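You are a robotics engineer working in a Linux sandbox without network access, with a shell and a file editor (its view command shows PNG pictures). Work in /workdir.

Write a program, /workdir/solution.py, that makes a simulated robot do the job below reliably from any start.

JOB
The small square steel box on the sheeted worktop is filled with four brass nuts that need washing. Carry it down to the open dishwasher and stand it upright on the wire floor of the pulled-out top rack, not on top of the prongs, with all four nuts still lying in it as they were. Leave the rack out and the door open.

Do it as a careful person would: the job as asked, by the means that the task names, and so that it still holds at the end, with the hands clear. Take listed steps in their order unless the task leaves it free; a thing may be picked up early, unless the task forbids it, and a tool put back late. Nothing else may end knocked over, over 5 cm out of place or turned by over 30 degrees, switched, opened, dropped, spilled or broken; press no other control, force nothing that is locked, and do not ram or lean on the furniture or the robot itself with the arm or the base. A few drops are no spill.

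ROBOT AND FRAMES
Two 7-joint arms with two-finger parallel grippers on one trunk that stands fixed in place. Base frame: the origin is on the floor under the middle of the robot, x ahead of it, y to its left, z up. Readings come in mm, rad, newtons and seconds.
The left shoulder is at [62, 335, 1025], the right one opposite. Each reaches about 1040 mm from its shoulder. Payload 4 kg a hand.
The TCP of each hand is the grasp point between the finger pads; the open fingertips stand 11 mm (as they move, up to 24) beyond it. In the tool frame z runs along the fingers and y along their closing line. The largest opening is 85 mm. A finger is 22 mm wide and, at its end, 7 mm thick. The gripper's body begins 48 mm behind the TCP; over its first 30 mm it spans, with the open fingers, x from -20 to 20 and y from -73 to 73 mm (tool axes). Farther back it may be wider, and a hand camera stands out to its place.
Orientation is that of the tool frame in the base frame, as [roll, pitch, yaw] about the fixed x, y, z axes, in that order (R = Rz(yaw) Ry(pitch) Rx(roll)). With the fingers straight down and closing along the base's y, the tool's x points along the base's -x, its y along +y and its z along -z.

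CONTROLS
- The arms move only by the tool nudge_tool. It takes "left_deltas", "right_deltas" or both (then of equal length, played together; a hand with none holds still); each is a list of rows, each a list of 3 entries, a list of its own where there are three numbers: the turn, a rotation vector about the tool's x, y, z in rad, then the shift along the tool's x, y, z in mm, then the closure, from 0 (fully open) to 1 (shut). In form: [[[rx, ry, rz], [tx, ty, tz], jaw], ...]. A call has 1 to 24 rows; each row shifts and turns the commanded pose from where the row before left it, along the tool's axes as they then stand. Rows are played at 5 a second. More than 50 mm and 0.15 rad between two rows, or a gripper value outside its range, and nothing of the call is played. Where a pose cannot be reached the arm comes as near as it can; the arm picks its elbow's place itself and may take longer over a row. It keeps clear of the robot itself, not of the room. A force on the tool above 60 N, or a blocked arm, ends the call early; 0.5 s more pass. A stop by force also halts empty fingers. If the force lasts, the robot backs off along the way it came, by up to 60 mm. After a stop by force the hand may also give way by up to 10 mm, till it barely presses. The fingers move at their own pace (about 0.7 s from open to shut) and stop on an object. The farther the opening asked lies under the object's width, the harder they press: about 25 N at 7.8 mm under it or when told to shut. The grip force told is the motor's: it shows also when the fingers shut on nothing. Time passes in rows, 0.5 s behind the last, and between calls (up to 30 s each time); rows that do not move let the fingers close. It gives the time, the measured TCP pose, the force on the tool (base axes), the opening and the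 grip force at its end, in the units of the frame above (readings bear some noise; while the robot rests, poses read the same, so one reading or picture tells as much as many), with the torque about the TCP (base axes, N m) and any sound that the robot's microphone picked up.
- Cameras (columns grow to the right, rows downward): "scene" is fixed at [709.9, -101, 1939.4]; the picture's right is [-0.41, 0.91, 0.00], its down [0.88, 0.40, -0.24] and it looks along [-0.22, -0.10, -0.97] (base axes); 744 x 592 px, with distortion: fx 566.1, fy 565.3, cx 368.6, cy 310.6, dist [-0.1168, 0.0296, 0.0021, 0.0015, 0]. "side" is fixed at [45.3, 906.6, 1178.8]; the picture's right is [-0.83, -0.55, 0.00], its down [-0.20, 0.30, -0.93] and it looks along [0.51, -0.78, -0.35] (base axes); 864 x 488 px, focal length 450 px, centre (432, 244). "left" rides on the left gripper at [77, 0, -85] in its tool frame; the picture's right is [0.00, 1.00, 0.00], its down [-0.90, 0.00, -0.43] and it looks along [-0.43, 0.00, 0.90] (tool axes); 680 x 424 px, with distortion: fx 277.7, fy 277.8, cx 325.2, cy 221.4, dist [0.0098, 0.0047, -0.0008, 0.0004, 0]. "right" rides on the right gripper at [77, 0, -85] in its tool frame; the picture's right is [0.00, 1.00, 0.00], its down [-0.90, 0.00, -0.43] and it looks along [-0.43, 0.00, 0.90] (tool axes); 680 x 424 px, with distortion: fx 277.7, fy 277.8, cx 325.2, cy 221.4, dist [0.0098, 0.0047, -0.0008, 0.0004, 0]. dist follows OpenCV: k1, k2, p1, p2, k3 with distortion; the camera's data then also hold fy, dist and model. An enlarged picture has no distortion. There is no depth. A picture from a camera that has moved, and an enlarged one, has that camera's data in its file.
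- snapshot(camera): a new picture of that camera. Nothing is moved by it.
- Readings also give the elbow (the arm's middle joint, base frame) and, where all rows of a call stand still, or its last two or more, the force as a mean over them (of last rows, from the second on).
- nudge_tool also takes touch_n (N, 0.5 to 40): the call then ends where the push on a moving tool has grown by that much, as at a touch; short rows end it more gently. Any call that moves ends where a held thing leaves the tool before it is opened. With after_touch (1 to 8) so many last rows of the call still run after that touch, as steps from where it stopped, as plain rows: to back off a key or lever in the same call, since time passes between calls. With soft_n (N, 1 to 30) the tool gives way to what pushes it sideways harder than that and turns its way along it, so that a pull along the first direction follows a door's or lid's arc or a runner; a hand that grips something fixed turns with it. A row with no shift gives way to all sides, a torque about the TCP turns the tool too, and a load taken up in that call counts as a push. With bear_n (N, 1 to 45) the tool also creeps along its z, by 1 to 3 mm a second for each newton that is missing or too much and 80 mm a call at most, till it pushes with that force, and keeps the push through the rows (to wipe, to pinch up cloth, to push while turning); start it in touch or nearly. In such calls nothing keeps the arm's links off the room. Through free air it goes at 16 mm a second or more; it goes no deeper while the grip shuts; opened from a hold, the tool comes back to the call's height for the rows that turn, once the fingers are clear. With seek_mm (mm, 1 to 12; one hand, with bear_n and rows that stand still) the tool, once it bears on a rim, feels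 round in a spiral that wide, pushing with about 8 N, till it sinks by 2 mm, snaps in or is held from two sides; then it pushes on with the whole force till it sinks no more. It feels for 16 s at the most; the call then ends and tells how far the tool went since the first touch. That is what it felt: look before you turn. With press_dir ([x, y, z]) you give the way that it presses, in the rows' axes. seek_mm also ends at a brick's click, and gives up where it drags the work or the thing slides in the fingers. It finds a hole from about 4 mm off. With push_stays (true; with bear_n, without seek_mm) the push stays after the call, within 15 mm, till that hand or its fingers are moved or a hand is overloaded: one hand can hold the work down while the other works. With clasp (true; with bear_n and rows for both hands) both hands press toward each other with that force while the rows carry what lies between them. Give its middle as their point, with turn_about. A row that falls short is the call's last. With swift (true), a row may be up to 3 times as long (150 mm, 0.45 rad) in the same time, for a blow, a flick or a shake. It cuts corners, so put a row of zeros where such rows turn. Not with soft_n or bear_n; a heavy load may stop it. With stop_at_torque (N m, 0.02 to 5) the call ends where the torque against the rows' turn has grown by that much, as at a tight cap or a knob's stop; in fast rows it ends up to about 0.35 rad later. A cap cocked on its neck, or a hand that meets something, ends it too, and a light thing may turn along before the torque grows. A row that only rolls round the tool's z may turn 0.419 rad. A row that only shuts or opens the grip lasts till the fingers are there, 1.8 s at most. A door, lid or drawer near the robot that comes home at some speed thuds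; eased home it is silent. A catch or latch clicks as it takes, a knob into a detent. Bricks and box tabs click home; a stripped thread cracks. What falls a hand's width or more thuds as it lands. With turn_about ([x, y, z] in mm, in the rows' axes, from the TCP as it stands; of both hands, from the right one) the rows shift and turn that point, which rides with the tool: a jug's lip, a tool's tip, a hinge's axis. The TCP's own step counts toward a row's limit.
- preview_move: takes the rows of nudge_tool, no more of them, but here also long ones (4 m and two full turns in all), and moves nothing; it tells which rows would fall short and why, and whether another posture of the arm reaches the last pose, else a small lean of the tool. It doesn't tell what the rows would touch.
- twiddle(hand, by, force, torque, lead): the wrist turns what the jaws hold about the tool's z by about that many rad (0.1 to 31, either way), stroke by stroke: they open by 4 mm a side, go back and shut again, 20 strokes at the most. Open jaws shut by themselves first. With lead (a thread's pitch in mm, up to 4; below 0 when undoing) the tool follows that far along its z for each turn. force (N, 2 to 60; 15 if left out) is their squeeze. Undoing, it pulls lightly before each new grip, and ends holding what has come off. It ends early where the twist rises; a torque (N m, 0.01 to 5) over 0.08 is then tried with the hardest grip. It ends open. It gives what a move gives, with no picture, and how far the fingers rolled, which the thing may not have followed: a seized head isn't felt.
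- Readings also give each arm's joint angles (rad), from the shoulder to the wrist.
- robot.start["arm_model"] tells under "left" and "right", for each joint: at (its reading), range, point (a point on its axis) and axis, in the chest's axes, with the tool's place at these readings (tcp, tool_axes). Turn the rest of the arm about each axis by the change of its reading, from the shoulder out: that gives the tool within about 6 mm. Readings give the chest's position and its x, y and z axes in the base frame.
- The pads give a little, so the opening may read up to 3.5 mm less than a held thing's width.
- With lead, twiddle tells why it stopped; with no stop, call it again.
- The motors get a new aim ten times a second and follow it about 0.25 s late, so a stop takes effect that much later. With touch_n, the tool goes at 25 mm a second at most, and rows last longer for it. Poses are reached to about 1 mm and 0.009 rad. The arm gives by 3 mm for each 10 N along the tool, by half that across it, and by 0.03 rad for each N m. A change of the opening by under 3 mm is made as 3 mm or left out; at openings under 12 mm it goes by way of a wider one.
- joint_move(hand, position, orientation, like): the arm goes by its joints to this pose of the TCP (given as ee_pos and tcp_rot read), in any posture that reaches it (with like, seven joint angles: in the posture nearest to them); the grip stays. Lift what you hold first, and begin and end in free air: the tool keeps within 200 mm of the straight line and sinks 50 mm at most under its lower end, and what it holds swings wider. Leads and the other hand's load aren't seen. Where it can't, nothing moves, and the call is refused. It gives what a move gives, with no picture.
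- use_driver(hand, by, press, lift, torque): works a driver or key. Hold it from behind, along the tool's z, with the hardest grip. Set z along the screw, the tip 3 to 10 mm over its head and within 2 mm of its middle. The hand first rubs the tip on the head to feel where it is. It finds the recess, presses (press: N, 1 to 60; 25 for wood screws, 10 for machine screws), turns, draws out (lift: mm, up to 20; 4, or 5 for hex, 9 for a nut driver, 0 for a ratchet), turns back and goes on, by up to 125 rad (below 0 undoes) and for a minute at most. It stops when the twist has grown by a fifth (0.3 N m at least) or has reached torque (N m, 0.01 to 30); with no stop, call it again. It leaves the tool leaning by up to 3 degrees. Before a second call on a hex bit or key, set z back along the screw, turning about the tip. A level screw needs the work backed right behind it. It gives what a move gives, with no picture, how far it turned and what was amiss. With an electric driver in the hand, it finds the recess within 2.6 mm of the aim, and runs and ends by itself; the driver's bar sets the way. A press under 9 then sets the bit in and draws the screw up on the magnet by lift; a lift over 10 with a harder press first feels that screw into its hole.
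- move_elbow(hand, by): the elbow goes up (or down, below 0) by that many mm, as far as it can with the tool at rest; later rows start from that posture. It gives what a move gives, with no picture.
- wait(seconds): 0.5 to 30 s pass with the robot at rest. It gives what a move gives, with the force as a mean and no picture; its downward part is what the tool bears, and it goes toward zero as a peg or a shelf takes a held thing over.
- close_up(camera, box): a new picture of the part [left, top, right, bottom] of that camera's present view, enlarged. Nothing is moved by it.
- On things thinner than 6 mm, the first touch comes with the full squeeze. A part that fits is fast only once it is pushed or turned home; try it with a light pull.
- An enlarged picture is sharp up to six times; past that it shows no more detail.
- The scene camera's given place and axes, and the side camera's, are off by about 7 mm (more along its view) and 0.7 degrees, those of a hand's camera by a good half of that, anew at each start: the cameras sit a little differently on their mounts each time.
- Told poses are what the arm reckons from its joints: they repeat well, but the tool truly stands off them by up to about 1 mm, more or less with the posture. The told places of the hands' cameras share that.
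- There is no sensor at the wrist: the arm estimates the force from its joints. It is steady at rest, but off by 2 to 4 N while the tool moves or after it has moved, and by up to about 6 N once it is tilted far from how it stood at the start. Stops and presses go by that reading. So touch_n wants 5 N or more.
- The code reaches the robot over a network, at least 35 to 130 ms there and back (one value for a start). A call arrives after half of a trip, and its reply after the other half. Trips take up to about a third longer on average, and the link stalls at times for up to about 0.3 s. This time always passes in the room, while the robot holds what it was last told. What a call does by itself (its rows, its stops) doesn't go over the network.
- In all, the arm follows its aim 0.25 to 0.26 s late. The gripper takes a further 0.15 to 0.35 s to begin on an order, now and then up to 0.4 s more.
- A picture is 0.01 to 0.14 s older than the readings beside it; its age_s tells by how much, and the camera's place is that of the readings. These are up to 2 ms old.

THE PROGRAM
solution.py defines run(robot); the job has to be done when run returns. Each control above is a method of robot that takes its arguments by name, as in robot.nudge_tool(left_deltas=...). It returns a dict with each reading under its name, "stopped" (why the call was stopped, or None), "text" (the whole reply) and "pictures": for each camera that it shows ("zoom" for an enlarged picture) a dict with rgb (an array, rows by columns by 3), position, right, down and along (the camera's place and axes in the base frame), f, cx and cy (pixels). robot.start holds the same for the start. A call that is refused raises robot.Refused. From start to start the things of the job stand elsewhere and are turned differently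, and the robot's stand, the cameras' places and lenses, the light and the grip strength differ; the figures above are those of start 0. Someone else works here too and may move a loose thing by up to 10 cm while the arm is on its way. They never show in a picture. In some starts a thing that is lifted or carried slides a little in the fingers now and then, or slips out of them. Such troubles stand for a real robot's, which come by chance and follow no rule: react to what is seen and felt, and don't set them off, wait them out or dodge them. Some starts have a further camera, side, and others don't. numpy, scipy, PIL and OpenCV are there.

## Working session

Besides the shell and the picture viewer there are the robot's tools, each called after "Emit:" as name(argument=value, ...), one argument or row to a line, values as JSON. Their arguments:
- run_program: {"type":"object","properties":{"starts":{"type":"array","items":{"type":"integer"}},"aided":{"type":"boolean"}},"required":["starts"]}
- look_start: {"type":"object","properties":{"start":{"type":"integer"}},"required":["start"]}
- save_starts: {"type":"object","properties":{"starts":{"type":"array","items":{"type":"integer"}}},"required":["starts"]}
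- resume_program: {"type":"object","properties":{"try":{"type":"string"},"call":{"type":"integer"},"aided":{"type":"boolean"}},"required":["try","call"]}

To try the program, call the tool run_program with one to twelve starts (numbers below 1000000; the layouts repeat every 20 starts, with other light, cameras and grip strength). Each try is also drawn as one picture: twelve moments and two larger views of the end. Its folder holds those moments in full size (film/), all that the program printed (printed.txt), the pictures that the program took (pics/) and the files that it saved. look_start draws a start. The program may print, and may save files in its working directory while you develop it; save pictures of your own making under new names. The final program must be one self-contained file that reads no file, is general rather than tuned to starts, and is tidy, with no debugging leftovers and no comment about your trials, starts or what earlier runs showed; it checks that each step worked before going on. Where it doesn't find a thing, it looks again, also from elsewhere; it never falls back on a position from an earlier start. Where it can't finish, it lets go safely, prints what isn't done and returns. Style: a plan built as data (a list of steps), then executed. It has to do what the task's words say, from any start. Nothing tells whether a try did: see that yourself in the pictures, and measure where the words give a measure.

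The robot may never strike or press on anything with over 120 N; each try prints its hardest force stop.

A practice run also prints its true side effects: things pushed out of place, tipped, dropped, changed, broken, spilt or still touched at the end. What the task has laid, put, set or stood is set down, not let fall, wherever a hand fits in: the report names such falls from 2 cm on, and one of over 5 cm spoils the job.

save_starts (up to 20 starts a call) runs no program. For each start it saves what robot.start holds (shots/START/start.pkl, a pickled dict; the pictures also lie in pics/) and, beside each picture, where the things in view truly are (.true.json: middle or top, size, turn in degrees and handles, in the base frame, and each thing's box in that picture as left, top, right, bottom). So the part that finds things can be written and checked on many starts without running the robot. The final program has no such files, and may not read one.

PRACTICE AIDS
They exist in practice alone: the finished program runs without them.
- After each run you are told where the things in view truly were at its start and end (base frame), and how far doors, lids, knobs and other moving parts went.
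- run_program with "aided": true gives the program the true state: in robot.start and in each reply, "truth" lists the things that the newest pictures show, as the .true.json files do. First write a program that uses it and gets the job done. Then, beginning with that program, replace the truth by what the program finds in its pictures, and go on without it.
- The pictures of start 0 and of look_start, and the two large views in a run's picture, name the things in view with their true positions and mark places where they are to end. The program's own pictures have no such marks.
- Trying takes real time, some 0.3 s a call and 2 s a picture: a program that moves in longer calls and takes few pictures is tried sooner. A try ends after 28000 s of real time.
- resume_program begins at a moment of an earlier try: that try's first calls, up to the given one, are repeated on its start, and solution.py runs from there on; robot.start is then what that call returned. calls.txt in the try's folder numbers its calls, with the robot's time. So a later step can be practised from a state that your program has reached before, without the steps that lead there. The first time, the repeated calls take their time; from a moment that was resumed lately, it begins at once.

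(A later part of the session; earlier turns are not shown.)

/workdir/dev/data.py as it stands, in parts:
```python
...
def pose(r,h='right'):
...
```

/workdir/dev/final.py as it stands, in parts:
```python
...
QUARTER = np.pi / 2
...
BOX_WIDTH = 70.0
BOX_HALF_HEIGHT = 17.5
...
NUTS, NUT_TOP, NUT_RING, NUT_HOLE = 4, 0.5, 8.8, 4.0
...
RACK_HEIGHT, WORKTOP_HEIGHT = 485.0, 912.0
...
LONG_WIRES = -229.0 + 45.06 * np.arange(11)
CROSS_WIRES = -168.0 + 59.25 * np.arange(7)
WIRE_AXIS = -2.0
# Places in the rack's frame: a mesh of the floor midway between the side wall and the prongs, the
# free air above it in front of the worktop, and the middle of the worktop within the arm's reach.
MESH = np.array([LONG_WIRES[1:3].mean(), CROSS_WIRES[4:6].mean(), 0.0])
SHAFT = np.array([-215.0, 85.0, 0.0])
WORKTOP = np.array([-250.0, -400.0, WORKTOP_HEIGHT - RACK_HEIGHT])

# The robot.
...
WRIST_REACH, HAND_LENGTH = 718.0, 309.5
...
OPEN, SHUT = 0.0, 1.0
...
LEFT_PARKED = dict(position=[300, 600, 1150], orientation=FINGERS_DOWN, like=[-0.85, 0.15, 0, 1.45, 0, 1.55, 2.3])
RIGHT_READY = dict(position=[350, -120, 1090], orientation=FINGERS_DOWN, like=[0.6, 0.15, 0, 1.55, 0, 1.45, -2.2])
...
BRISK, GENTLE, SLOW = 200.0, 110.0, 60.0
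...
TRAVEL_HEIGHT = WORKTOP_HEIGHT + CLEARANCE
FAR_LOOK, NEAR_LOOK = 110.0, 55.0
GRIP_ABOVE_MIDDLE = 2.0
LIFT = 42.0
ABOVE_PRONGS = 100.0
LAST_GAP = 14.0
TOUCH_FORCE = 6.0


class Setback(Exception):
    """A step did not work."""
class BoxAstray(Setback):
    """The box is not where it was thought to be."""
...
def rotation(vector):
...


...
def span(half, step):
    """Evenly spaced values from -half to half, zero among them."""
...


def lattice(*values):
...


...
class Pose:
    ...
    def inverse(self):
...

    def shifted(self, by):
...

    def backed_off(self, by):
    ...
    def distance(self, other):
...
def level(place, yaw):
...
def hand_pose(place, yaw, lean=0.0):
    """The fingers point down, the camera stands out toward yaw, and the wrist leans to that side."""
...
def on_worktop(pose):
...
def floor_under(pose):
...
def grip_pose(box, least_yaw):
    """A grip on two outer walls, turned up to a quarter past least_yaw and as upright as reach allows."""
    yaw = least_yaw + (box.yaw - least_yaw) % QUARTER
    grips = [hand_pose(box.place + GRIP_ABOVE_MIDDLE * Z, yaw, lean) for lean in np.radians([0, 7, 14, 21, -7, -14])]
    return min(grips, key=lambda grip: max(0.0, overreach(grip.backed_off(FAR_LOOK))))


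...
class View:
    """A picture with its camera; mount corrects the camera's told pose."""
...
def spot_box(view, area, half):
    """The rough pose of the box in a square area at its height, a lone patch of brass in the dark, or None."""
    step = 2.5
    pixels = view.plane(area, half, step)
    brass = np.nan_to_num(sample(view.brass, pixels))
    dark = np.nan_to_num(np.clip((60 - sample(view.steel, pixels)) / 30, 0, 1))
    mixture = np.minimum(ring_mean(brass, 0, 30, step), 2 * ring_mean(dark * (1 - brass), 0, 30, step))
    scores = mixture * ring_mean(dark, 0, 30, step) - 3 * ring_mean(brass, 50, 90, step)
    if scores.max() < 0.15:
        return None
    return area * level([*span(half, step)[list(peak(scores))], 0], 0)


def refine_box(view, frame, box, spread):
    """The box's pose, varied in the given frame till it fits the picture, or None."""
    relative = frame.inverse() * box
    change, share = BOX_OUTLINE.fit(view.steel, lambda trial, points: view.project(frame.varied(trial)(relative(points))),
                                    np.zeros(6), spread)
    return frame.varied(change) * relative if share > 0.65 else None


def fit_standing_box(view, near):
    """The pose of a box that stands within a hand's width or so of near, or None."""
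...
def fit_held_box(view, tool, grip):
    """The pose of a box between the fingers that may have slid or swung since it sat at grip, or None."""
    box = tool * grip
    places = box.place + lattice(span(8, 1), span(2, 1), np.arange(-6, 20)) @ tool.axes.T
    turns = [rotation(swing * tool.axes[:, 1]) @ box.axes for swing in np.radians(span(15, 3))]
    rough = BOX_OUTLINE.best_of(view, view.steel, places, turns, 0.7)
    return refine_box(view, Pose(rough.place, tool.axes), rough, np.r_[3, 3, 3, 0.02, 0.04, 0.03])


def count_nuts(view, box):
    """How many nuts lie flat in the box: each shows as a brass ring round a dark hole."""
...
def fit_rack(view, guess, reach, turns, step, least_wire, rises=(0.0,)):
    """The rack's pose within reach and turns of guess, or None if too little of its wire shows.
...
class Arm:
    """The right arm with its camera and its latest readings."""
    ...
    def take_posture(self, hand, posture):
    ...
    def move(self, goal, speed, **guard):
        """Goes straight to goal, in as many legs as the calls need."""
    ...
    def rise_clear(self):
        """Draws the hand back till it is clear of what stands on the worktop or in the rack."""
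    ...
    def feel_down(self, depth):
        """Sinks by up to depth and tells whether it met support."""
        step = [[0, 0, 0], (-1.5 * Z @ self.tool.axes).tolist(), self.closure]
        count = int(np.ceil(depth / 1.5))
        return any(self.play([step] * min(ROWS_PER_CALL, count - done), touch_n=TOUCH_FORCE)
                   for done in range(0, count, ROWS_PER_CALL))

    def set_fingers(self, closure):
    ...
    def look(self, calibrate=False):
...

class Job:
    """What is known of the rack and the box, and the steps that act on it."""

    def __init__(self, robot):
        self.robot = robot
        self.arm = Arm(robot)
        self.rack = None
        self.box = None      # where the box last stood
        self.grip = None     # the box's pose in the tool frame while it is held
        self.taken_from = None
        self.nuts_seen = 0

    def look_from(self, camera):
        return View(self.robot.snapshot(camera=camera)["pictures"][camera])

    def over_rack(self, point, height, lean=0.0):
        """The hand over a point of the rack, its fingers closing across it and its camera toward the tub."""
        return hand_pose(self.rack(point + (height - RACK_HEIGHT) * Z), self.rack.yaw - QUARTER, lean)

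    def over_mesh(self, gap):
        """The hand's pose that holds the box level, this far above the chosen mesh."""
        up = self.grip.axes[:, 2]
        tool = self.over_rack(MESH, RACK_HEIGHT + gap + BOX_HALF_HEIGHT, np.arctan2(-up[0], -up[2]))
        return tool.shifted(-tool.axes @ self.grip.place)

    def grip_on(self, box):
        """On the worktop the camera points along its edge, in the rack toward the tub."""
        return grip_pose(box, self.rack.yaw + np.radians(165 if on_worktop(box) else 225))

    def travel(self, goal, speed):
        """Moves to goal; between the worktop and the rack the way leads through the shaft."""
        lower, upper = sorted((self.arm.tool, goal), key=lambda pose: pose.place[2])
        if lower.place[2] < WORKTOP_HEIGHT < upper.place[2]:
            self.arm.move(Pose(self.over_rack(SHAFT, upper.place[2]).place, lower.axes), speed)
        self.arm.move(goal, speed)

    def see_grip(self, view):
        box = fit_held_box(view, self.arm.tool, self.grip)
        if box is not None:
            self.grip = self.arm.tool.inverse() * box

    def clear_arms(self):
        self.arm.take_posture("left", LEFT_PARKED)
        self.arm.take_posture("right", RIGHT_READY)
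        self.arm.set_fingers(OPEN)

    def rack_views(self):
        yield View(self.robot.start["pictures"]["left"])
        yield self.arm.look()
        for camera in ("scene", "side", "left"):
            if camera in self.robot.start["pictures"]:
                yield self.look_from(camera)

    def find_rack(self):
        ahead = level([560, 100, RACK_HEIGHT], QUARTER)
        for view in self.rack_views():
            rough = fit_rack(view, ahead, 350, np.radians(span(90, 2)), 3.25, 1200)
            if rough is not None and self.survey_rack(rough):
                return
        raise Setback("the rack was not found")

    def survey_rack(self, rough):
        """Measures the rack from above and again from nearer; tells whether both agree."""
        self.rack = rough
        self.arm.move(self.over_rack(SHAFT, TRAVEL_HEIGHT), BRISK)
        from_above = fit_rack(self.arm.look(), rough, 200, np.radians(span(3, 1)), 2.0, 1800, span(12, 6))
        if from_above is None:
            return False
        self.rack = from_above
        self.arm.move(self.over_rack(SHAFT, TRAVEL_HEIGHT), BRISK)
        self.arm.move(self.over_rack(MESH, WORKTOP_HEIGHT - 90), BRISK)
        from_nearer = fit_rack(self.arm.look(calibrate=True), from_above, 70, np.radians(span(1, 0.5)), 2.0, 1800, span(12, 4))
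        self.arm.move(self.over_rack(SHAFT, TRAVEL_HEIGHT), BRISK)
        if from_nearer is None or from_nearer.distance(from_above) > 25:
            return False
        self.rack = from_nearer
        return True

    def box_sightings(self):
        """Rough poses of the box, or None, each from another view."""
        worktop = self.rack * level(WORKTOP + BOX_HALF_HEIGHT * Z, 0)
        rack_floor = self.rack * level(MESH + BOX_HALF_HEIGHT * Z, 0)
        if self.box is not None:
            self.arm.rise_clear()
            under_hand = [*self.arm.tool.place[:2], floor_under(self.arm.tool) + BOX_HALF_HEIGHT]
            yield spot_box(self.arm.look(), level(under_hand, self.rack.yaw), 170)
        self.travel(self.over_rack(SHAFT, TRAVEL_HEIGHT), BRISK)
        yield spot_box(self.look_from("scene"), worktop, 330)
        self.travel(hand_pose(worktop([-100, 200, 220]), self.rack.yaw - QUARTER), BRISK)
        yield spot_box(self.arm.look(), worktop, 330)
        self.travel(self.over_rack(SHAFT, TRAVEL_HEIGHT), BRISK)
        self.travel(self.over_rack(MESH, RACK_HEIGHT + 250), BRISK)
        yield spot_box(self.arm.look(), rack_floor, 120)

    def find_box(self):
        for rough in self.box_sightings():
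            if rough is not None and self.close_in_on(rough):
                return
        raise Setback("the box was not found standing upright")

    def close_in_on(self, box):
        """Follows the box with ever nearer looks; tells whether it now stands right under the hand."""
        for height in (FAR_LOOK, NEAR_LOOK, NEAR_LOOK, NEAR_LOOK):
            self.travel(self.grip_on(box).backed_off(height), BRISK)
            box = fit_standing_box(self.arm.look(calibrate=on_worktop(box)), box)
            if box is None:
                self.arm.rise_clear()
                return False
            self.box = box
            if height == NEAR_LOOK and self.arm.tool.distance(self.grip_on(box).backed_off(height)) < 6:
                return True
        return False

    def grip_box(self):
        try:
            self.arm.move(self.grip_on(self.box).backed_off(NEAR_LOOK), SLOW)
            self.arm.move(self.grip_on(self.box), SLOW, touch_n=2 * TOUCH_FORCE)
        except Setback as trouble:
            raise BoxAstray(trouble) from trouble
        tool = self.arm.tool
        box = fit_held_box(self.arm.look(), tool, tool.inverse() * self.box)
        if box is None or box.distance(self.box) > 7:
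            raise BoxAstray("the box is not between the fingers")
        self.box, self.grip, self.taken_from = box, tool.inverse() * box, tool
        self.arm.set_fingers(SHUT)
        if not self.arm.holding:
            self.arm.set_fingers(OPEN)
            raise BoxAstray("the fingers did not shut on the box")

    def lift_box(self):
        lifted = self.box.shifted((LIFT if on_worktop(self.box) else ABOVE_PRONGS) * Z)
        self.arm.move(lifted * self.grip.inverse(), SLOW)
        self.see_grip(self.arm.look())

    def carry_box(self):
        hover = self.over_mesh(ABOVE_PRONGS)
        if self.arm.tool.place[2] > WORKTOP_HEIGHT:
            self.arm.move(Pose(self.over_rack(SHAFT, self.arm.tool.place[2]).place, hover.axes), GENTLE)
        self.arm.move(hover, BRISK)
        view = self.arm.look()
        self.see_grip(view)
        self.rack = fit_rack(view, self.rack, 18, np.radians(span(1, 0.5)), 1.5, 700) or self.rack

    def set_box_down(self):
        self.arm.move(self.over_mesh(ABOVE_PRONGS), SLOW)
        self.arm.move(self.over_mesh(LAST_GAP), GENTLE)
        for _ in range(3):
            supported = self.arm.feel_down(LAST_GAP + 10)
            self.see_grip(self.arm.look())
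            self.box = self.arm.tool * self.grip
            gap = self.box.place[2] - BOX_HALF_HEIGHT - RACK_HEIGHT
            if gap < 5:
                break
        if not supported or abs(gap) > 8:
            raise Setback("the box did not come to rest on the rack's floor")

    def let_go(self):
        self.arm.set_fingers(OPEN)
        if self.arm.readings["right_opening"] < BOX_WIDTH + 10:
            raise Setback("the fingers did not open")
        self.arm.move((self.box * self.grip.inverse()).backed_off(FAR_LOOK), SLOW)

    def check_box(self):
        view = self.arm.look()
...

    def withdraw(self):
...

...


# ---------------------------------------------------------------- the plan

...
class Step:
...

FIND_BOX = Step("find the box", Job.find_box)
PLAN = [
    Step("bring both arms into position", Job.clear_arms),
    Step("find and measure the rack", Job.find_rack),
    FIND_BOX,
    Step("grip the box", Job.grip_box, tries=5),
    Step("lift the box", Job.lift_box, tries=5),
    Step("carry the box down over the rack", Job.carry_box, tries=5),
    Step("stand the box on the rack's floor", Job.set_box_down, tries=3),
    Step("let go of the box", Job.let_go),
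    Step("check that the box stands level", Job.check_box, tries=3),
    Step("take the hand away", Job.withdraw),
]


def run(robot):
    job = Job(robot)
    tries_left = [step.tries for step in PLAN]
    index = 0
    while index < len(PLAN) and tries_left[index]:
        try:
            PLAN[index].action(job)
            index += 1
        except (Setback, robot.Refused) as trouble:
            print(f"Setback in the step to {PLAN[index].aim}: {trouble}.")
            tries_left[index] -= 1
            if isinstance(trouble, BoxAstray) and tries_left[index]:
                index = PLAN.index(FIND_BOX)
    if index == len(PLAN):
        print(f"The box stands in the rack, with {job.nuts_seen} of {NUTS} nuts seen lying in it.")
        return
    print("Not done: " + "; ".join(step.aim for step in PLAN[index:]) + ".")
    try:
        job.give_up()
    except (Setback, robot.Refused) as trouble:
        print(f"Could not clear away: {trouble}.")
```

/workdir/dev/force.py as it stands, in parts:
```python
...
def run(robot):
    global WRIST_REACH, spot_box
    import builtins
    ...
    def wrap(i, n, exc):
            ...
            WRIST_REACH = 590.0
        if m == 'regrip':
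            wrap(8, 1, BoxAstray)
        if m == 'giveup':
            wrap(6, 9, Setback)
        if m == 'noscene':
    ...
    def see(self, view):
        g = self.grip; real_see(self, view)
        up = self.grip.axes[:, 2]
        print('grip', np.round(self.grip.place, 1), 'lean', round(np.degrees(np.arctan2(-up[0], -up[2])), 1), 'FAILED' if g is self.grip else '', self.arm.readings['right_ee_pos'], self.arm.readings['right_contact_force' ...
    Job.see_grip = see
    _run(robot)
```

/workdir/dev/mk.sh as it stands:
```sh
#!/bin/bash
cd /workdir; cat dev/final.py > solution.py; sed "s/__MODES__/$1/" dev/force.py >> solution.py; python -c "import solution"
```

```bash
cd /workdir && python - <<'E'
s=open('dev/final.py').read()
def rep(a,b):
    global s
    assert s.count(a)==1,a
    s=s.replace(a,b)
rep('''# Places in the rack's frame: a mesh of the floor midway between the side wall and the prongs, the
# free air above it in front of the worktop, and the middle of the worktop within the arm's reach.
MESH = np.array([LONG_WIRES[1:3].mean(), CROSS_WIRES[4:6].mean(), 0.0])
SHAFT = np.array([-215.0, 85.0, 0.0])
WORKTOP = np.array([-250.0, -400.0, WORKTOP_HEIGHT - RACK_HEIGHT])
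''','''
# Places in the plan of the rack's frame.
MESH = (LONG_WIRES[1:3].mean(), CROSS_WIRES[4:6].mean())  # free floor between the side wall and the prongs
SHAFT = (-215.0, 85.0)  # free air in front of the worktop
BRINK = -200.0  # behind this y the worktop bears the whole box
WORKTOP, WORKTOP_HALF = (-300.0, -370.0), 250.0  # the part of the worktop that the arm reaches
OUTLOOK = (-400.0, -290.0)  # the hand camera overlooks that part from here
''')
rep('''GRIP_ABOVE_MIDDLE = 2.0
LIFT = 42.0
ABOVE_PRONGS = 100.0
LAST_GAP = 14.0
TOUCH_FORCE = 6.0
''','''FRESH_GRIP, POOR_GRIP, LAST_GRIP = 2.0, 20.0, 36.0  # the grasp point's height over the box's middle
LIFT, ABOVE_PRONGS = 42.0, 100.0
TOUCH_FORCE, TOUCH_STEP = 6.0, 1.7
''')
rep("GRIP_ABOVE_MIDDLE * Z","FRESH_GRIP * Z")
rep("if scores.max() < 0.15:","if scores.max() < 0.2:")
rep("if share > 0.65 else None","if share > 0.6 else None")
rep('''    places = box.place + lattice(span(8, 1), span(2, 1), np.arange(-6, 20)) @ tool.axes.T
''','''    slides = lattice(span(7, 1), span(2, 1), np.arange(-4, LAST_GRIP + 1) - grip.place[2])
    places = box.place + slides @ [tool.axes[:, 0], tool.axes[:, 1], -Z]
''')
rep('''        step = [[0, 0, 0], (-1.5 * Z @ self.tool.axes).tolist(), self.closure]
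        count = int(np.ceil(depth / 1.5))
''','''        step = [[0, 0, 0], (-TOUCH_STEP * Z @ self.tool.axes).tolist(), self.closure]
        count = int(np.ceil(depth / TOUCH_STEP))
''')
a=s.index('class Job:'); b=s.index('# ---------------------------------------------------------------- the plan')
s=s[:a]+'''class Job:
    """What is known of the rack and the box, and the steps that act on it."""

    def __init__(self, robot):
        self.robot = robot
        self.arm = Arm(robot)
        self.rack = None
        self.box = None  # where the box last stood
        self.grip = None  # the box's pose in the tool frame
        self.nuts_seen = 0

    def look_from(self, camera):
        return View(self.robot.snapshot(camera=camera)["pictures"][camera])

    def at(self, point, height):
        """A level frame over a point in the rack's plan."""
        return self.rack * level([*point, height - RACK_HEIGHT], 0)

    def hand_at(self, point, height, lean=0.0):
        """The hand over a point in the rack's plan, its fingers closing across it and its camera toward the tub."""
        return hand_pose(self.at(point, height).place, self.rack.yaw - QUARTER, lean)

    def over_mesh(self, gap):
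        """The hand's pose that holds the box level, this far above the chosen mesh."""
        up = self.grip.axes[:, 2]
        tool = self.hand_at(MESH, RACK_HEIGHT + gap + BOX_HALF_HEIGHT, np.arctan2(-up[0], -up[2]))
        return tool.shifted(-tool.axes @ self.grip.place)

    def grip_on(self, box):
        """On the worktop the camera stands out along its edge, in the rack toward the tub."""
        return grip_pose(box, self.rack.yaw + np.radians(165 if on_worktop(box) else 225))

    @property
    def target(self):
        return self.at(MESH, RACK_HEIGHT + BOX_HALF_HEIGHT)

    @property
    def gap(self):
        """How high the held box hangs over the rack's floor."""
        return self.arm.tool(self.grip.place)[2] - BOX_HALF_HEIGHT - RACK_HEIGHT

    def travel(self, goal, speed=BRISK):
        """Moves to goal; between the worktop and the rack the way leads through the shaft."""
        lower, upper = sorted((self.arm.tool, goal), key=lambda pose: pose.place[2])
        if lower.place[2] < WORKTOP_HEIGHT < upper.place[2]:
            self.arm.move(Pose(self.at(SHAFT, upper.place[2]).place, lower.axes), speed)
        self.arm.move(goal, speed)

    def stand_by(self):
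        self.arm.move(self.hand_at(SHAFT, TRAVEL_HEIGHT), BRISK)

    def see_grip(self, view):
        """Measures how the box now sits in the fingers; tells whether it was seen."""
        box = fit_held_box(view, self.arm.tool, self.grip)
        if box is not None:
            self.grip = self.arm.tool.inverse() * box
        return box is not None

    def stand_down(self):
        """Lowers the held box on what is just below it and lets go."""
        if not self.arm.feel_down(LIFT + 10):
            raise Setback("nothing bears the box")
        self.arm.set_fingers(OPEN)

    def clear_arms(self):
        self.arm.take_posture("left", LEFT_PARKED)
        self.arm.take_posture("right", RIGHT_READY)
        self.arm.set_fingers(OPEN)

    def rack_views(self):
        yield View(self.robot.start["pictures"]["left"])
        yield self.arm.look()
        for camera in ("scene", "side", "left"):
            if camera in self.robot.start["pictures"]:
                yield self.look_from(camera)

    def find_rack(self):
        ahead = level([560, 100, RACK_HEIGHT], QUARTER)
        for view in self.rack_views():
            self.rack = fit_rack(view, ahead, 350, np.radians(span(90, 2)), 3.25, 1200)
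            if self.rack is not None and self.survey_rack():
                return
        raise Setback("the rack was not found")

    def survey_rack(self):
        """Measures the rack from above and again from nearer; tells whether both agree."""
        self.stand_by()
        from_above = fit_rack(self.arm.look(), self.rack, 200, np.radians(span(3, 1)), 2.0, 1800, span(12, 6))
        if from_above is None:
            return False
        self.rack = from_above
        self.travel(self.hand_at(MESH, WORKTOP_HEIGHT - 90))
        view = self.arm.look(calibrate=True)
        self.stand_by()
        self.rack = fit_rack(view, from_above, 70, np.radians(span(1, 0.5)), 2.0, 1800, span(12, 4))
        return self.rack is not None and self.rack.distance(from_above) < 25

    def box_sightings(self):
        """Rough poses of the box, or None, each from another view."""
        if self.box is not None:
            self.arm.rise_clear()
            under_hand = [*self.arm.tool.place[:2], floor_under(self.arm.tool) + BOX_HALF_HEIGHT]
            yield spot_box(self.arm.look(), level(under_hand, self.rack.yaw), 170)
        worktop = self.at(WORKTOP, WORKTOP_HEIGHT + BOX_HALF_HEIGHT)
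        self.stand_by()
        yield spot_box(self.look_from("scene"), worktop, WORKTOP_HALF)
        self.travel(hand_pose(self.at(OUTLOOK, WORKTOP_HEIGHT + 200).place, self.rack.yaw + np.pi))
        yield spot_box(self.arm.look(), worktop, WORKTOP_HALF)
        self.stand_by()
        self.travel(self.hand_at(MESH, RACK_HEIGHT + 250))
        yield spot_box(self.arm.look(), self.target, 120)

    def find_box(self):
        for rough in self.box_sightings():
            if rough is not None and self.close_in_on(rough):
                return
        raise Setback("the box was not found standing upright")

    def close_in_on(self, box):
        """Follows the box with ever nearer looks; tells whether it now stands right under the hand."""
        for height in (FAR_LOOK, NEAR_LOOK, NEAR_LOOK, NEAR_LOOK):
            self.travel(self.grip_on(box).backed_off(height))
            box = fit_standing_box(self.arm.look(calibrate=on_worktop(box)), box)
            if box is None:
                break
            self.box = box
            if height == NEAR_LOOK and self.arm.tool.distance(self.grip_on(box).backed_off(height)) < 6:
                return True
        self.arm.rise_clear()
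        return False

    def grip_box(self):
        try:
            self.arm.move(self.grip_on(self.box).backed_off(NEAR_LOOK), SLOW)
            self.arm.move(self.grip_on(self.box), SLOW, touch_n=2 * TOUCH_FORCE)
        except Setback as trouble:
            raise BoxAstray(trouble) from trouble
        self.grip = self.arm.tool.inverse() * self.box
        if not self.see_grip(self.arm.look()) or self.box.distance(self.arm.tool * self.grip) > 7:
            raise BoxAstray("the box is not between the fingers")
        self.arm.set_fingers(SHUT)
        if not self.arm.holding:
            self.arm.set_fingers(OPEN)
            raise BoxAstray("the fingers did not shut on the box")

    def lift_box(self):
        way_is_free = on_worktop(self.box) or self.box.distance(self.target) < 40
        self.arm.move(self.box.shifted((LIFT if way_is_free else ABOVE_PRONGS) * Z) * self.grip.inverse(), SLOW)

    def carry_to_brink(self):
        """A box that has slid down to the fingertips by then is stood down, to be gripped anew."""
        if not on_worktop(self.arm.tool):
            return
        way = BRINK - self.rack.inverse()(self.arm.tool.place)[1]
        if way > 0:
            self.arm.move(self.arm.tool.shifted(way * self.rack.axes[:, 1]), GENTLE)
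        self.see_grip(self.arm.look())
        if self.grip.place[2] > POOR_GRIP:
            self.stand_down()
            raise BoxAstray("the box slid down to the fingertips")

    def carry_down(self):
        hover = self.over_mesh(min(self.gap, ABOVE_PRONGS))
        if on_worktop(self.arm.tool):
            self.arm.move(Pose(self.at(SHAFT, self.arm.tool.place[2]).place, hover.axes), GENTLE)
        self.arm.move(hover, BRISK)

    def set_box_down(self):
        view = self.arm.look()
        self.see_grip(view)
        self.rack = fit_rack(view, self.rack, 18, np.radians(span(1, 0.5)), 1.5, 700) or self.rack
        slack = max(LAST_GRIP - self.grip.place[2], 10)
        self.arm.move(self.over_mesh(self.gap), SLOW)
        self.arm.move(self.over_mesh(slack), GENTLE)
        for _ in range(3):
            if not self.arm.feel_down(max(self.gap, 0) + 8):
                break
            seen = self.see_grip(self.arm.look())
            if abs(self.gap) < 6 or not seen:
                self.box = self.arm.tool * self.grip
                return
        self.arm.rise_clear()
        raise Setback("the box did not come to rest on the rack's floor")

    def let_go(self):
        self.arm.set_fingers(OPEN)
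        if self.arm.readings["right_opening"] < BOX_WIDTH + 10:
            raise Setback("the fingers did not open")
        self.arm.rise_clear()

    def check_box(self):
        view = self.arm.look()
        box = fit_standing_box(view, self.target)
        if box is None or box.distance(self.target) > 20 or box.tilt > np.radians(6):
            raise BoxAstray("the box does not stand level on its mesh")
        self.nuts_seen = count_nuts(view, box)

    def give_up(self):
        """Stands a held box back where it last stood, and takes the hand clear."""
        if self.arm.holding:
            self.arm.rise_clear()
            self.travel(self.box.shifted(LIFT * Z) * self.grip.inverse(), GENTLE)
            self.stand_down()
        self.arm.rise_clear()


'''+s[b:]
a=s.index('FIND_BOX = ')
s=s[:a]+'''FIND_BOX = Step("find the box", Job.find_box)
PLAN = [
    Step("bring both arms into position", Job.clear_arms),
    Step("find and measure the rack", Job.find_rack),
    FIND_BOX,
    Step("grip the box", Job.grip_box, tries=5),
    Step("lift the box", Job.lift_box, tries=5),
    Step("carry the box toward the worktop's edge", Job.carry_to_brink, tries=5),
    Step("carry the box down to the rack", Job.carry_down, tries=5),
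    Step("stand the box on the rack's floor", Job.set_box_down, tries=3),
    Step("let go of the box", Job.let_go),
    Step("check that the box stands level", Job.check_box, tries=3),
    Step("take the hand away", Job.stand_by),
]


def execute(plan, job):
    """Works through the plan and gives the steps that are left undone."""
    tries_left = [step.tries for step in plan]
    index = 0
    while index < len(plan) and tries_left[index]:
        try:
            plan[index].action(job)
            index += 1
        except (Setback, job.robot.Refused) as trouble:
            print(f"Setback in the step to {plan[index].aim}: {trouble}.")
            tries_left[index] -= 1
            if isinstance(trouble, BoxAstray) and tries_left[index]:
                index = plan.index(FIND_BOX)
    return plan[index:]


def run(robot):
    job = Job(robot)
    undone = execute(PLAN, job)
    if undone:
        execute([Step("let go safely", Job.give_up)], job)
        print("Not done: " + "; ".join(step.aim for step in undone) + ".")
    elif job.nuts_seen < NUTS:
        print(f"Not done: the box stands in the rack, but only {job.nuts_seen} nuts are seen lying flat in it.")
    else:
        print("Done: the box stands on the rack's floor with all its nuts lying in it.")
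'''
s=s.replace('''        execute([Step("let go safely", Job.give_up)], job)''','''        execute(RETREAT, job)''')
s=s.replace('''    Step("take the hand away", Job.stand_by),
]
''','''    Step("take the hand away", Job.stand_by),
]
RETREAT = [Step("let go safely", Job.give_up)]
''')
s=s.replace("if isinstance(trouble, BoxAstray) and tries_left[index]:","if isinstance(trouble, BoxAstray) and tries_left[index] and FIND_BOX in plan:")
open('dev/final.py','w').write(s)
f=open('dev/force.py').read()
f=f.replace("wrap(8, 1, BoxAstray)","wrap(9, 1, BoxAstray)").replace("wrap(6, 9, Setback)","wrap(6, 9, Setback)")
f=f.replace("g = self.grip; real_see(self, view)","g = self.grip; ok = real_see(self, view)").replace("self.arm.readings['right_contact_force'])\n","self.arm.readings['right_contact_force'])\n        return ok\n")
f=f.replace("global WRIST_REACH, spot_box","global WRIST_REACH, POOR_GRIP").replace("        if m == 'regrip':","""        if m == 'poor':
            real_sd = Job.stand_down; POOR_GRIP = 0.0
            def sd(self):
                global POOR_GRIP
                POOR_GRIP = 20.0; real_sd(self)
            Job.stand_down = sd
        if m == 'regrip':""")
open('dev/force.py','w').write(f)
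E
dev/mk.sh "['regrip','noscene','poor']"
```

```text
(no output)
```

Emit:
run_program(
  starts=[3,10,27,19],
  aided=true,
)

```text
start 3: the program ran to its end; ended at 134 s after 69 calls; force stops 0; side effects: none; picture: runs/010_start3/film.png
truly, at the start (base frame, mm): steel back box middle [665.0, -212.0, 929.0], turned -45.0 degrees; top dishwasher rack floor top [626.0, 272.0, 485.0], turned -135.0 degrees; dehumidifier fan dial middle [410.0, -580.0, 811.0], turned to 0.0 degrees (shut 0.0, open 90.0); dehumidifier power switch middle [474.0, -502.0, 803.0], turned to -12.0 degrees (shut -12.0, open 12.0)
truly, at the end (base frame, mm): steel back box middle [442.0, 229.0, 502.0], turned 45.0 degrees; top dishwasher rack floor top [626.0, 272.0, 485.0], turned -135.0 degrees
truly, parts that move: dehumidifier fan dial turns from 0 (shut) to 90 (open) degrees: 0 at the start, 0 to 0 on the way, 0 at the end; dehumidifier power switch turns from -12 (shut) to 12 (open) degrees: -12 at the start, -12 to -12 on the way, -12 at the end; top dishwasher rack slides from 0 (shut) to 410 (open) mm: 410 at the start, 410 to 410 on the way, 410 at the end; paint tin handle turns from -100 (shut) to 100 (open) degrees: -0 at the start, -0 to -0 on the way, -0 at the end; dishwasher door turns from 0 (shut) to 88 (open) degrees: 88 at the start, 88 to 88 on the way, 88 at the end
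mode 3508
grip [-0.4  0.3  2.7] lean 0.1  [664.3, -213.2, 932.8] [1.0, -0.2, 1.8]
grip [-1.4 -0.5 10.3] lean 0.9  [543.8, -90.4, 975.1] [2.9, -0.6, 0.3]
Setback in the step to carry the box toward the worktop's edge: the box slid down to the fingertips.
grip [-1.3  0.2  1.2] lean -1.6  [543.8, -90.7, 936.3] [2.4, -0.6, 1.6]
grip [-0.8  0.4  1.9] lean -3.0  [543.5, -91.6, 977.6] [0.7, -1.0, -1.0]
grip [-0.4  0.7  7.8] lean -0.3  [443.5, 228.8, 604.6] [2.0, 0.1, 1.8]
grip [-0.4  0.5 12.6] lean 0.8  [443.7, 228.6, 516.8] [1.7, -1.6, 2.3]
Setback in the step to check that the box stands level: forced.
grip [ 0.1 -0.5  1.5] lean -0.0  [442.0, 226.9, 504.8] [1.7, -0.9, 3.8]
grip [0.2 0.6 2.6] lean 0.4  [442.4, 227.2, 546.8] [1.1, -2.4, 1.4]
grip [0.1 0.5 2.5] lean 0.3  [443.1, 228.6, 505.8] [3.0, -0.6, 2.5]
Done: the box stands on the rack's floor with all its nuts lying in it.

start 10: the program ran to its end; ended at 176 s after 91 calls; force stops 0; side effects: none; picture: runs/010_start10/film.png
truly, at the start (base frame, mm): steel back box middle [513.0, -201.0, 929.0], turned -45.0 degrees; top dishwasher rack floor top [520.0, 236.0, 485.0], turned -135.0 degrees; brass cap nut middle [493.0, -201.0, 923.0], turned -45.0 degrees; brass cap nut middle [513.0, -182.0, 923.0], turned -45.0 degrees; brass cap nut middle [513.0, -221.0, 923.0], turned -45.0 degrees; brass cap nut middle [533.0, -201.0, 923.0], turned -45.0 degrees; paint tin handle middle [757.0, -70.0, 1081.0], turned to -0.0 degrees (shut -100.0, open 100.0); paint tin middle [757.0, -70.0, 984.0], turned -37.0 degrees
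truly, at the end (base frame, mm): steel back box middle [337.0, 192.0, 502.0], turned 45.0 degrees; top dishwasher rack floor top [520.0, 236.0, 485.0], turned -135.0 degrees
truly, parts that move: paint tin handle turns from -100 (shut) to 100 (open) degrees: -0 at the start, -0 to -0 on the way, -0 at the end; top dishwasher rack slides from 0 (shut) to 410 (open) mm: 410 at the start, 410 to 410 on the way, 410 at the end; dehumidifier power switch turns from -12 (shut) to 12 (open) degrees: -12 at the start, -12 to -12 on the way, -12 at the end; dishwasher door turns from 0 (shut) to 88 (open) degrees: 88 at the start, 88 to 88 on the way, 88 at the end
mode 3990
grip [ 0.1 -0.2  3.1] lean 0.9  [511.9, -202.6, 933.9] [-0.8, -0.8, 3.5]
grip [-1.3 -0.8  3.8] lean -0.2  [439.9, -131.3, 976.6] [0.5, -2.7, -0.5]
Setback in the step to carry the box toward the worktop's edge: the box slid down to the fingertips.
grip [ 1.2 -0.5  3. ] lean -0.1  [440.9, -131.3, 937.6] [-0.2, -0.7, 1.9]
Setback in the step to lift the box: the box slipped out of the fingers.
grip [0.6 0.4 2.7] lean 0.6  [442.2, -130.8, 937.3] [0.1, -0.7, 2.4]
Setback in the step to lift the box: the box slipped out of the fingers.
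grip [-0.1  0.1  2.5] lean 0.0  [441.6, -131.3, 936.8] [-0.5, -0.6, 2.4]
grip [-0.4 -0.2  2.4] lean -2.6  [441.3, -131.2, 978.4] [-0.6, -1.9, -3.0]
grip [-0.2 -0.1  7.8] lean -0.2  [337.0, 190.4, 604.9] [0.3, -2.0, -0.2]
grip [-0.6  0.4  7.9] lean -0.5  [336.0, 190.6, 510.7] [-0.2, -2.2, 0.9]
Setback in the step to check that the box stands level: forced.
grip [-0.4  0.3  2.1] lean -0.2  [335.6, 190.5, 504.9] [-0.2, -0.9, 1.4]
grip [-0.6  0.3  2.5] lean -0.6  [336.1, 190.9, 546.9] [0.4, -1.3, -1.6]
grip [-0.4  0.6  2.4] lean -0.4  [338.3, 191.3, 505.3] [-0.6, -1.0, 1.1]
Done: the box stands on the rack's floor with all its nuts lying in it.

start 27: the program ran to its end; ended at 145 s after 69 calls; force stops 0; side effects: none; picture: runs/010_start27/film.png
truly, at the start (base frame, mm): steel back box middle [636.0, -183.0, 929.0], turned -45.0 degrees; top dishwasher rack floor top [626.0, 272.0, 485.0], turned -135.0 degrees; brass cap nut middle [616.0, -183.0, 923.0], turned -45.0 degrees; brass cap nut middle [636.0, -203.0, 923.0], turned -45.0 degrees; brass cap nut middle [636.0, -163.0, 923.0], turned -45.0 degrees; brass cap nut middle [656.0, -183.0, 923.0], turned -45.0 degrees
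truly, at the end (base frame, mm): steel back box middle [443.0, 228.0, 502.0], turned 45.0 degrees; top dishwasher rack floor top [626.0, 272.0, 485.0], turned -135.0 degrees
truly, parts that move: top dishwasher rack slides from 0 (shut) to 410 (open) mm: 410 at the start, 410 to 410 on the way, 410 at the end; paint tin handle turns from -100 (shut) to 100 (open) degrees: -0 at the start, -0 to -0 on the way, -0 at the end; dehumidifier power switch turns from -12 (shut) to 12 (open) degrees: -12 at the start, -12 to -12 on the way, -12 at the end; dishwasher door turns from 0 (shut) to 88 (open) degrees: 88 at the start, 88 to 88 on the way, 88 at the end
mode 4239
grip [0.3 0.4 2.1] lean -0.7  [635.7, -182.7, 932.9] [-1.4, -0.4, -0.2]
grip [ 1.1 -0.3  9. ] lean 2.3  [547.1, -95.4, 975.2] [0.1, 0.1, -2.5]
Setback in the step to carry the box toward the worktop's edge: the box slid down to the fingertips.
grip [-0.4  0.5  2.5] lean -1.8  [546.2, -97.2, 937.7] [-1.0, -0.5, -0.2]
grip [0.2 0.4 2.9] lean -0.2  [545.7, -96.9, 980.4] [1.7, -0.9, -1.2]
grip [-1.2  0.3  7.1] lean -0.7  [444.3, 226.5, 604.6] [-0.3, 0.3, -1.7]
grip [-1.4  0.   7.3] lean -0.7  [442.8, 230.0, 511.2] [-0.3, -1.6, 0.5]
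Setback in the step to check that the box stands level: forced.
grip [ 0.7 -0.4  1.7] lean -0.3  [440.0, 230.9, 505.7] [-1.3, -1.2, 1.1]
grip [ 0.9 -0.   3.2] lean -0.4  [440.7, 229.9, 546.7] [-1.5, 0.4, -1.4]
grip [ 0.5 -0.1  3.1] lean -0.5  [442.5, 230.6, 506.9] [-1.2, -0.2, 0.6]
Done: the box stands on the rack's floor with all its nuts lying in it.

start 19: the program ran to its end; ended at 136 s after 68 calls; force stops 0; side effects: none; picture: runs/010_start19/film.png
truly, at the start (base frame, mm): steel back box middle [683.0, -230.0, 929.0], turned -45.0 degrees; top dishwasher rack floor top [662.0, 236.0, 485.0], turned -135.0 degrees; dehumidifier fan dial middle [446.0, -615.0, 811.0], turned to 0.0 degrees (shut 0.0, open 90.0); dehumidifier power switch middle [510.0, -538.0, 803.0], turned to -12.0 degrees (shut -12.0, open 12.0)
truly, at the end (base frame, mm): steel back box middle [478.0, 191.0, 502.0], turned 46.0 degrees; top dishwasher rack floor top [662.0, 236.0, 485.0], turned -135.0 degrees
truly, parts that move: dehumidifier fan dial turns from 0 (shut) to 90 (open) degrees: 0 at the start, 0 to 0 on the way, 0 at the end; dehumidifier power switch turns from -12 (shut) to 12 (open) degrees: -12 at the start, -12 to -12 on the way, -12 at the end; top dishwasher rack slides from 0 (shut) to 410 (open) mm: 410 at the start, 410 to 410 on the way, 410 at the end; paint tin handle turns from -100 (shut) to 100 (open) degrees: -0 at the start, -0 to -0 on the way, -0 at the end; dishwasher door turns from 0 (shut) to 88 (open) degrees: 88 at the start, 88 to 88 on the way, 88 at the end
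mode 3338
grip [-0.3 -1.2  2. ] lean -0.1  [681.8, -230.7, 932.3] [-0.8, -1.8, -1.0]
grip [-0.2 -0.5  2.7] lean -1.3  [579.9, -129.0, 973.8] [-0.2, -1.7, -1.3]
Setback in the step to carry the box toward the worktop's edge: the box slid down to the fingertips.
grip [-0.5  0.2  2. ] lean -1.7  [579.5, -130.9, 936.8] [0.1, 0.1, -0.9]
grip [-0.6  0.   2.6] lean -2.0  [578.7, -130.8, 979.1] [-0.7, -0.5, -2.2]
grip [ 0.5 -0.1  2.3] lean -1.4  [477.2, 188.9, 604.2] [-0.8, -1.4, -1.9]
grip [ 0.2 -0.3  2.4] lean -1.4  [478.4, 193.1, 505.7] [1.2, -1.3, -1.3]
Setback in the step to check that the box stands level: forced.
grip [-0.5 -0.3  2.8] lean -0.5  [478.5, 192.0, 506.0] [-1.4, -0.9, 0.1]
grip [-0.7 -0.6  2.9] lean -0.5  [478.8, 192.6, 548.5] [0.9, 0.8, -2.3]
grip [-0.8 -0.3  3.3] lean -0.4  [479.9, 190.6, 506.5] [-0.4, -1.5, -0.1]
Done: the box stands on the rack's floor with all its nuts lying in it.
```

```bash
cd /workdir && cat dev/final.py > solution.py && cat >> solution.py <<'E'


_run = run
def run(robot):
    mode = int(round(robot.start["left_ee_pos"][0] * 10))
    shift, turn = {3338: ([95, 20, 0], 0), 3508: ([60, -75, 0], -25), 3990: ([70, 70, 0], 44), 4239: ([-70, -70, 0], 60), 3412: ([70, 0, 0], 35)}[mode]
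    job = Job(robot)
    real = Job.grip_on
    lean = np.radians(20 if mode in (3338, 3508) else 0)
    Job.grip_on = lambda self, box: hand_pose(box.place + 2 * Z, np.radians(225), lean)
    print('pre', [s.aim for s in execute(PLAN[:5], job)])
    Job.grip_on = real
    goal = Pose(job.box.place + shift + 25 * Z, rotation(np.radians(turn) * Z) @ job.box.axes) * job.grip.inverse()
    try:
        job.arm.move(goal, GENTLE); job.stand_down()
    except Setback as e:
        print('pre', e)
    job.arm.rise_clear(); job.stand_by()
    print([(t['centre'], t['yaw']) for t in robot.snapshot(camera='scene')['truth'] if 'steel' in t['name']])
    real_see = Job.see_grip
    def see(self, view):
        ok = real_see(self, view); up = self.grip.axes[:, 2]
        print('grip', np.round(self.grip.place, 1), 'lean', round(np.degrees(np.arctan2(-up[0], -up[2])), 1), ok, self.arm.readings['right_ee_pos'], round(np.degrees(self.arm.tool.yaw)), self.arm.readings['right_joint angles'])
        return ok
    Job.see_grip = see
    if mode == 4239:
        act = PLAN[6].action
        def fail(job):
            act(job); raise Setback('forced')
        PLAN[6].action = fail
    _run(robot)
E
```

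```text
(no output)
```

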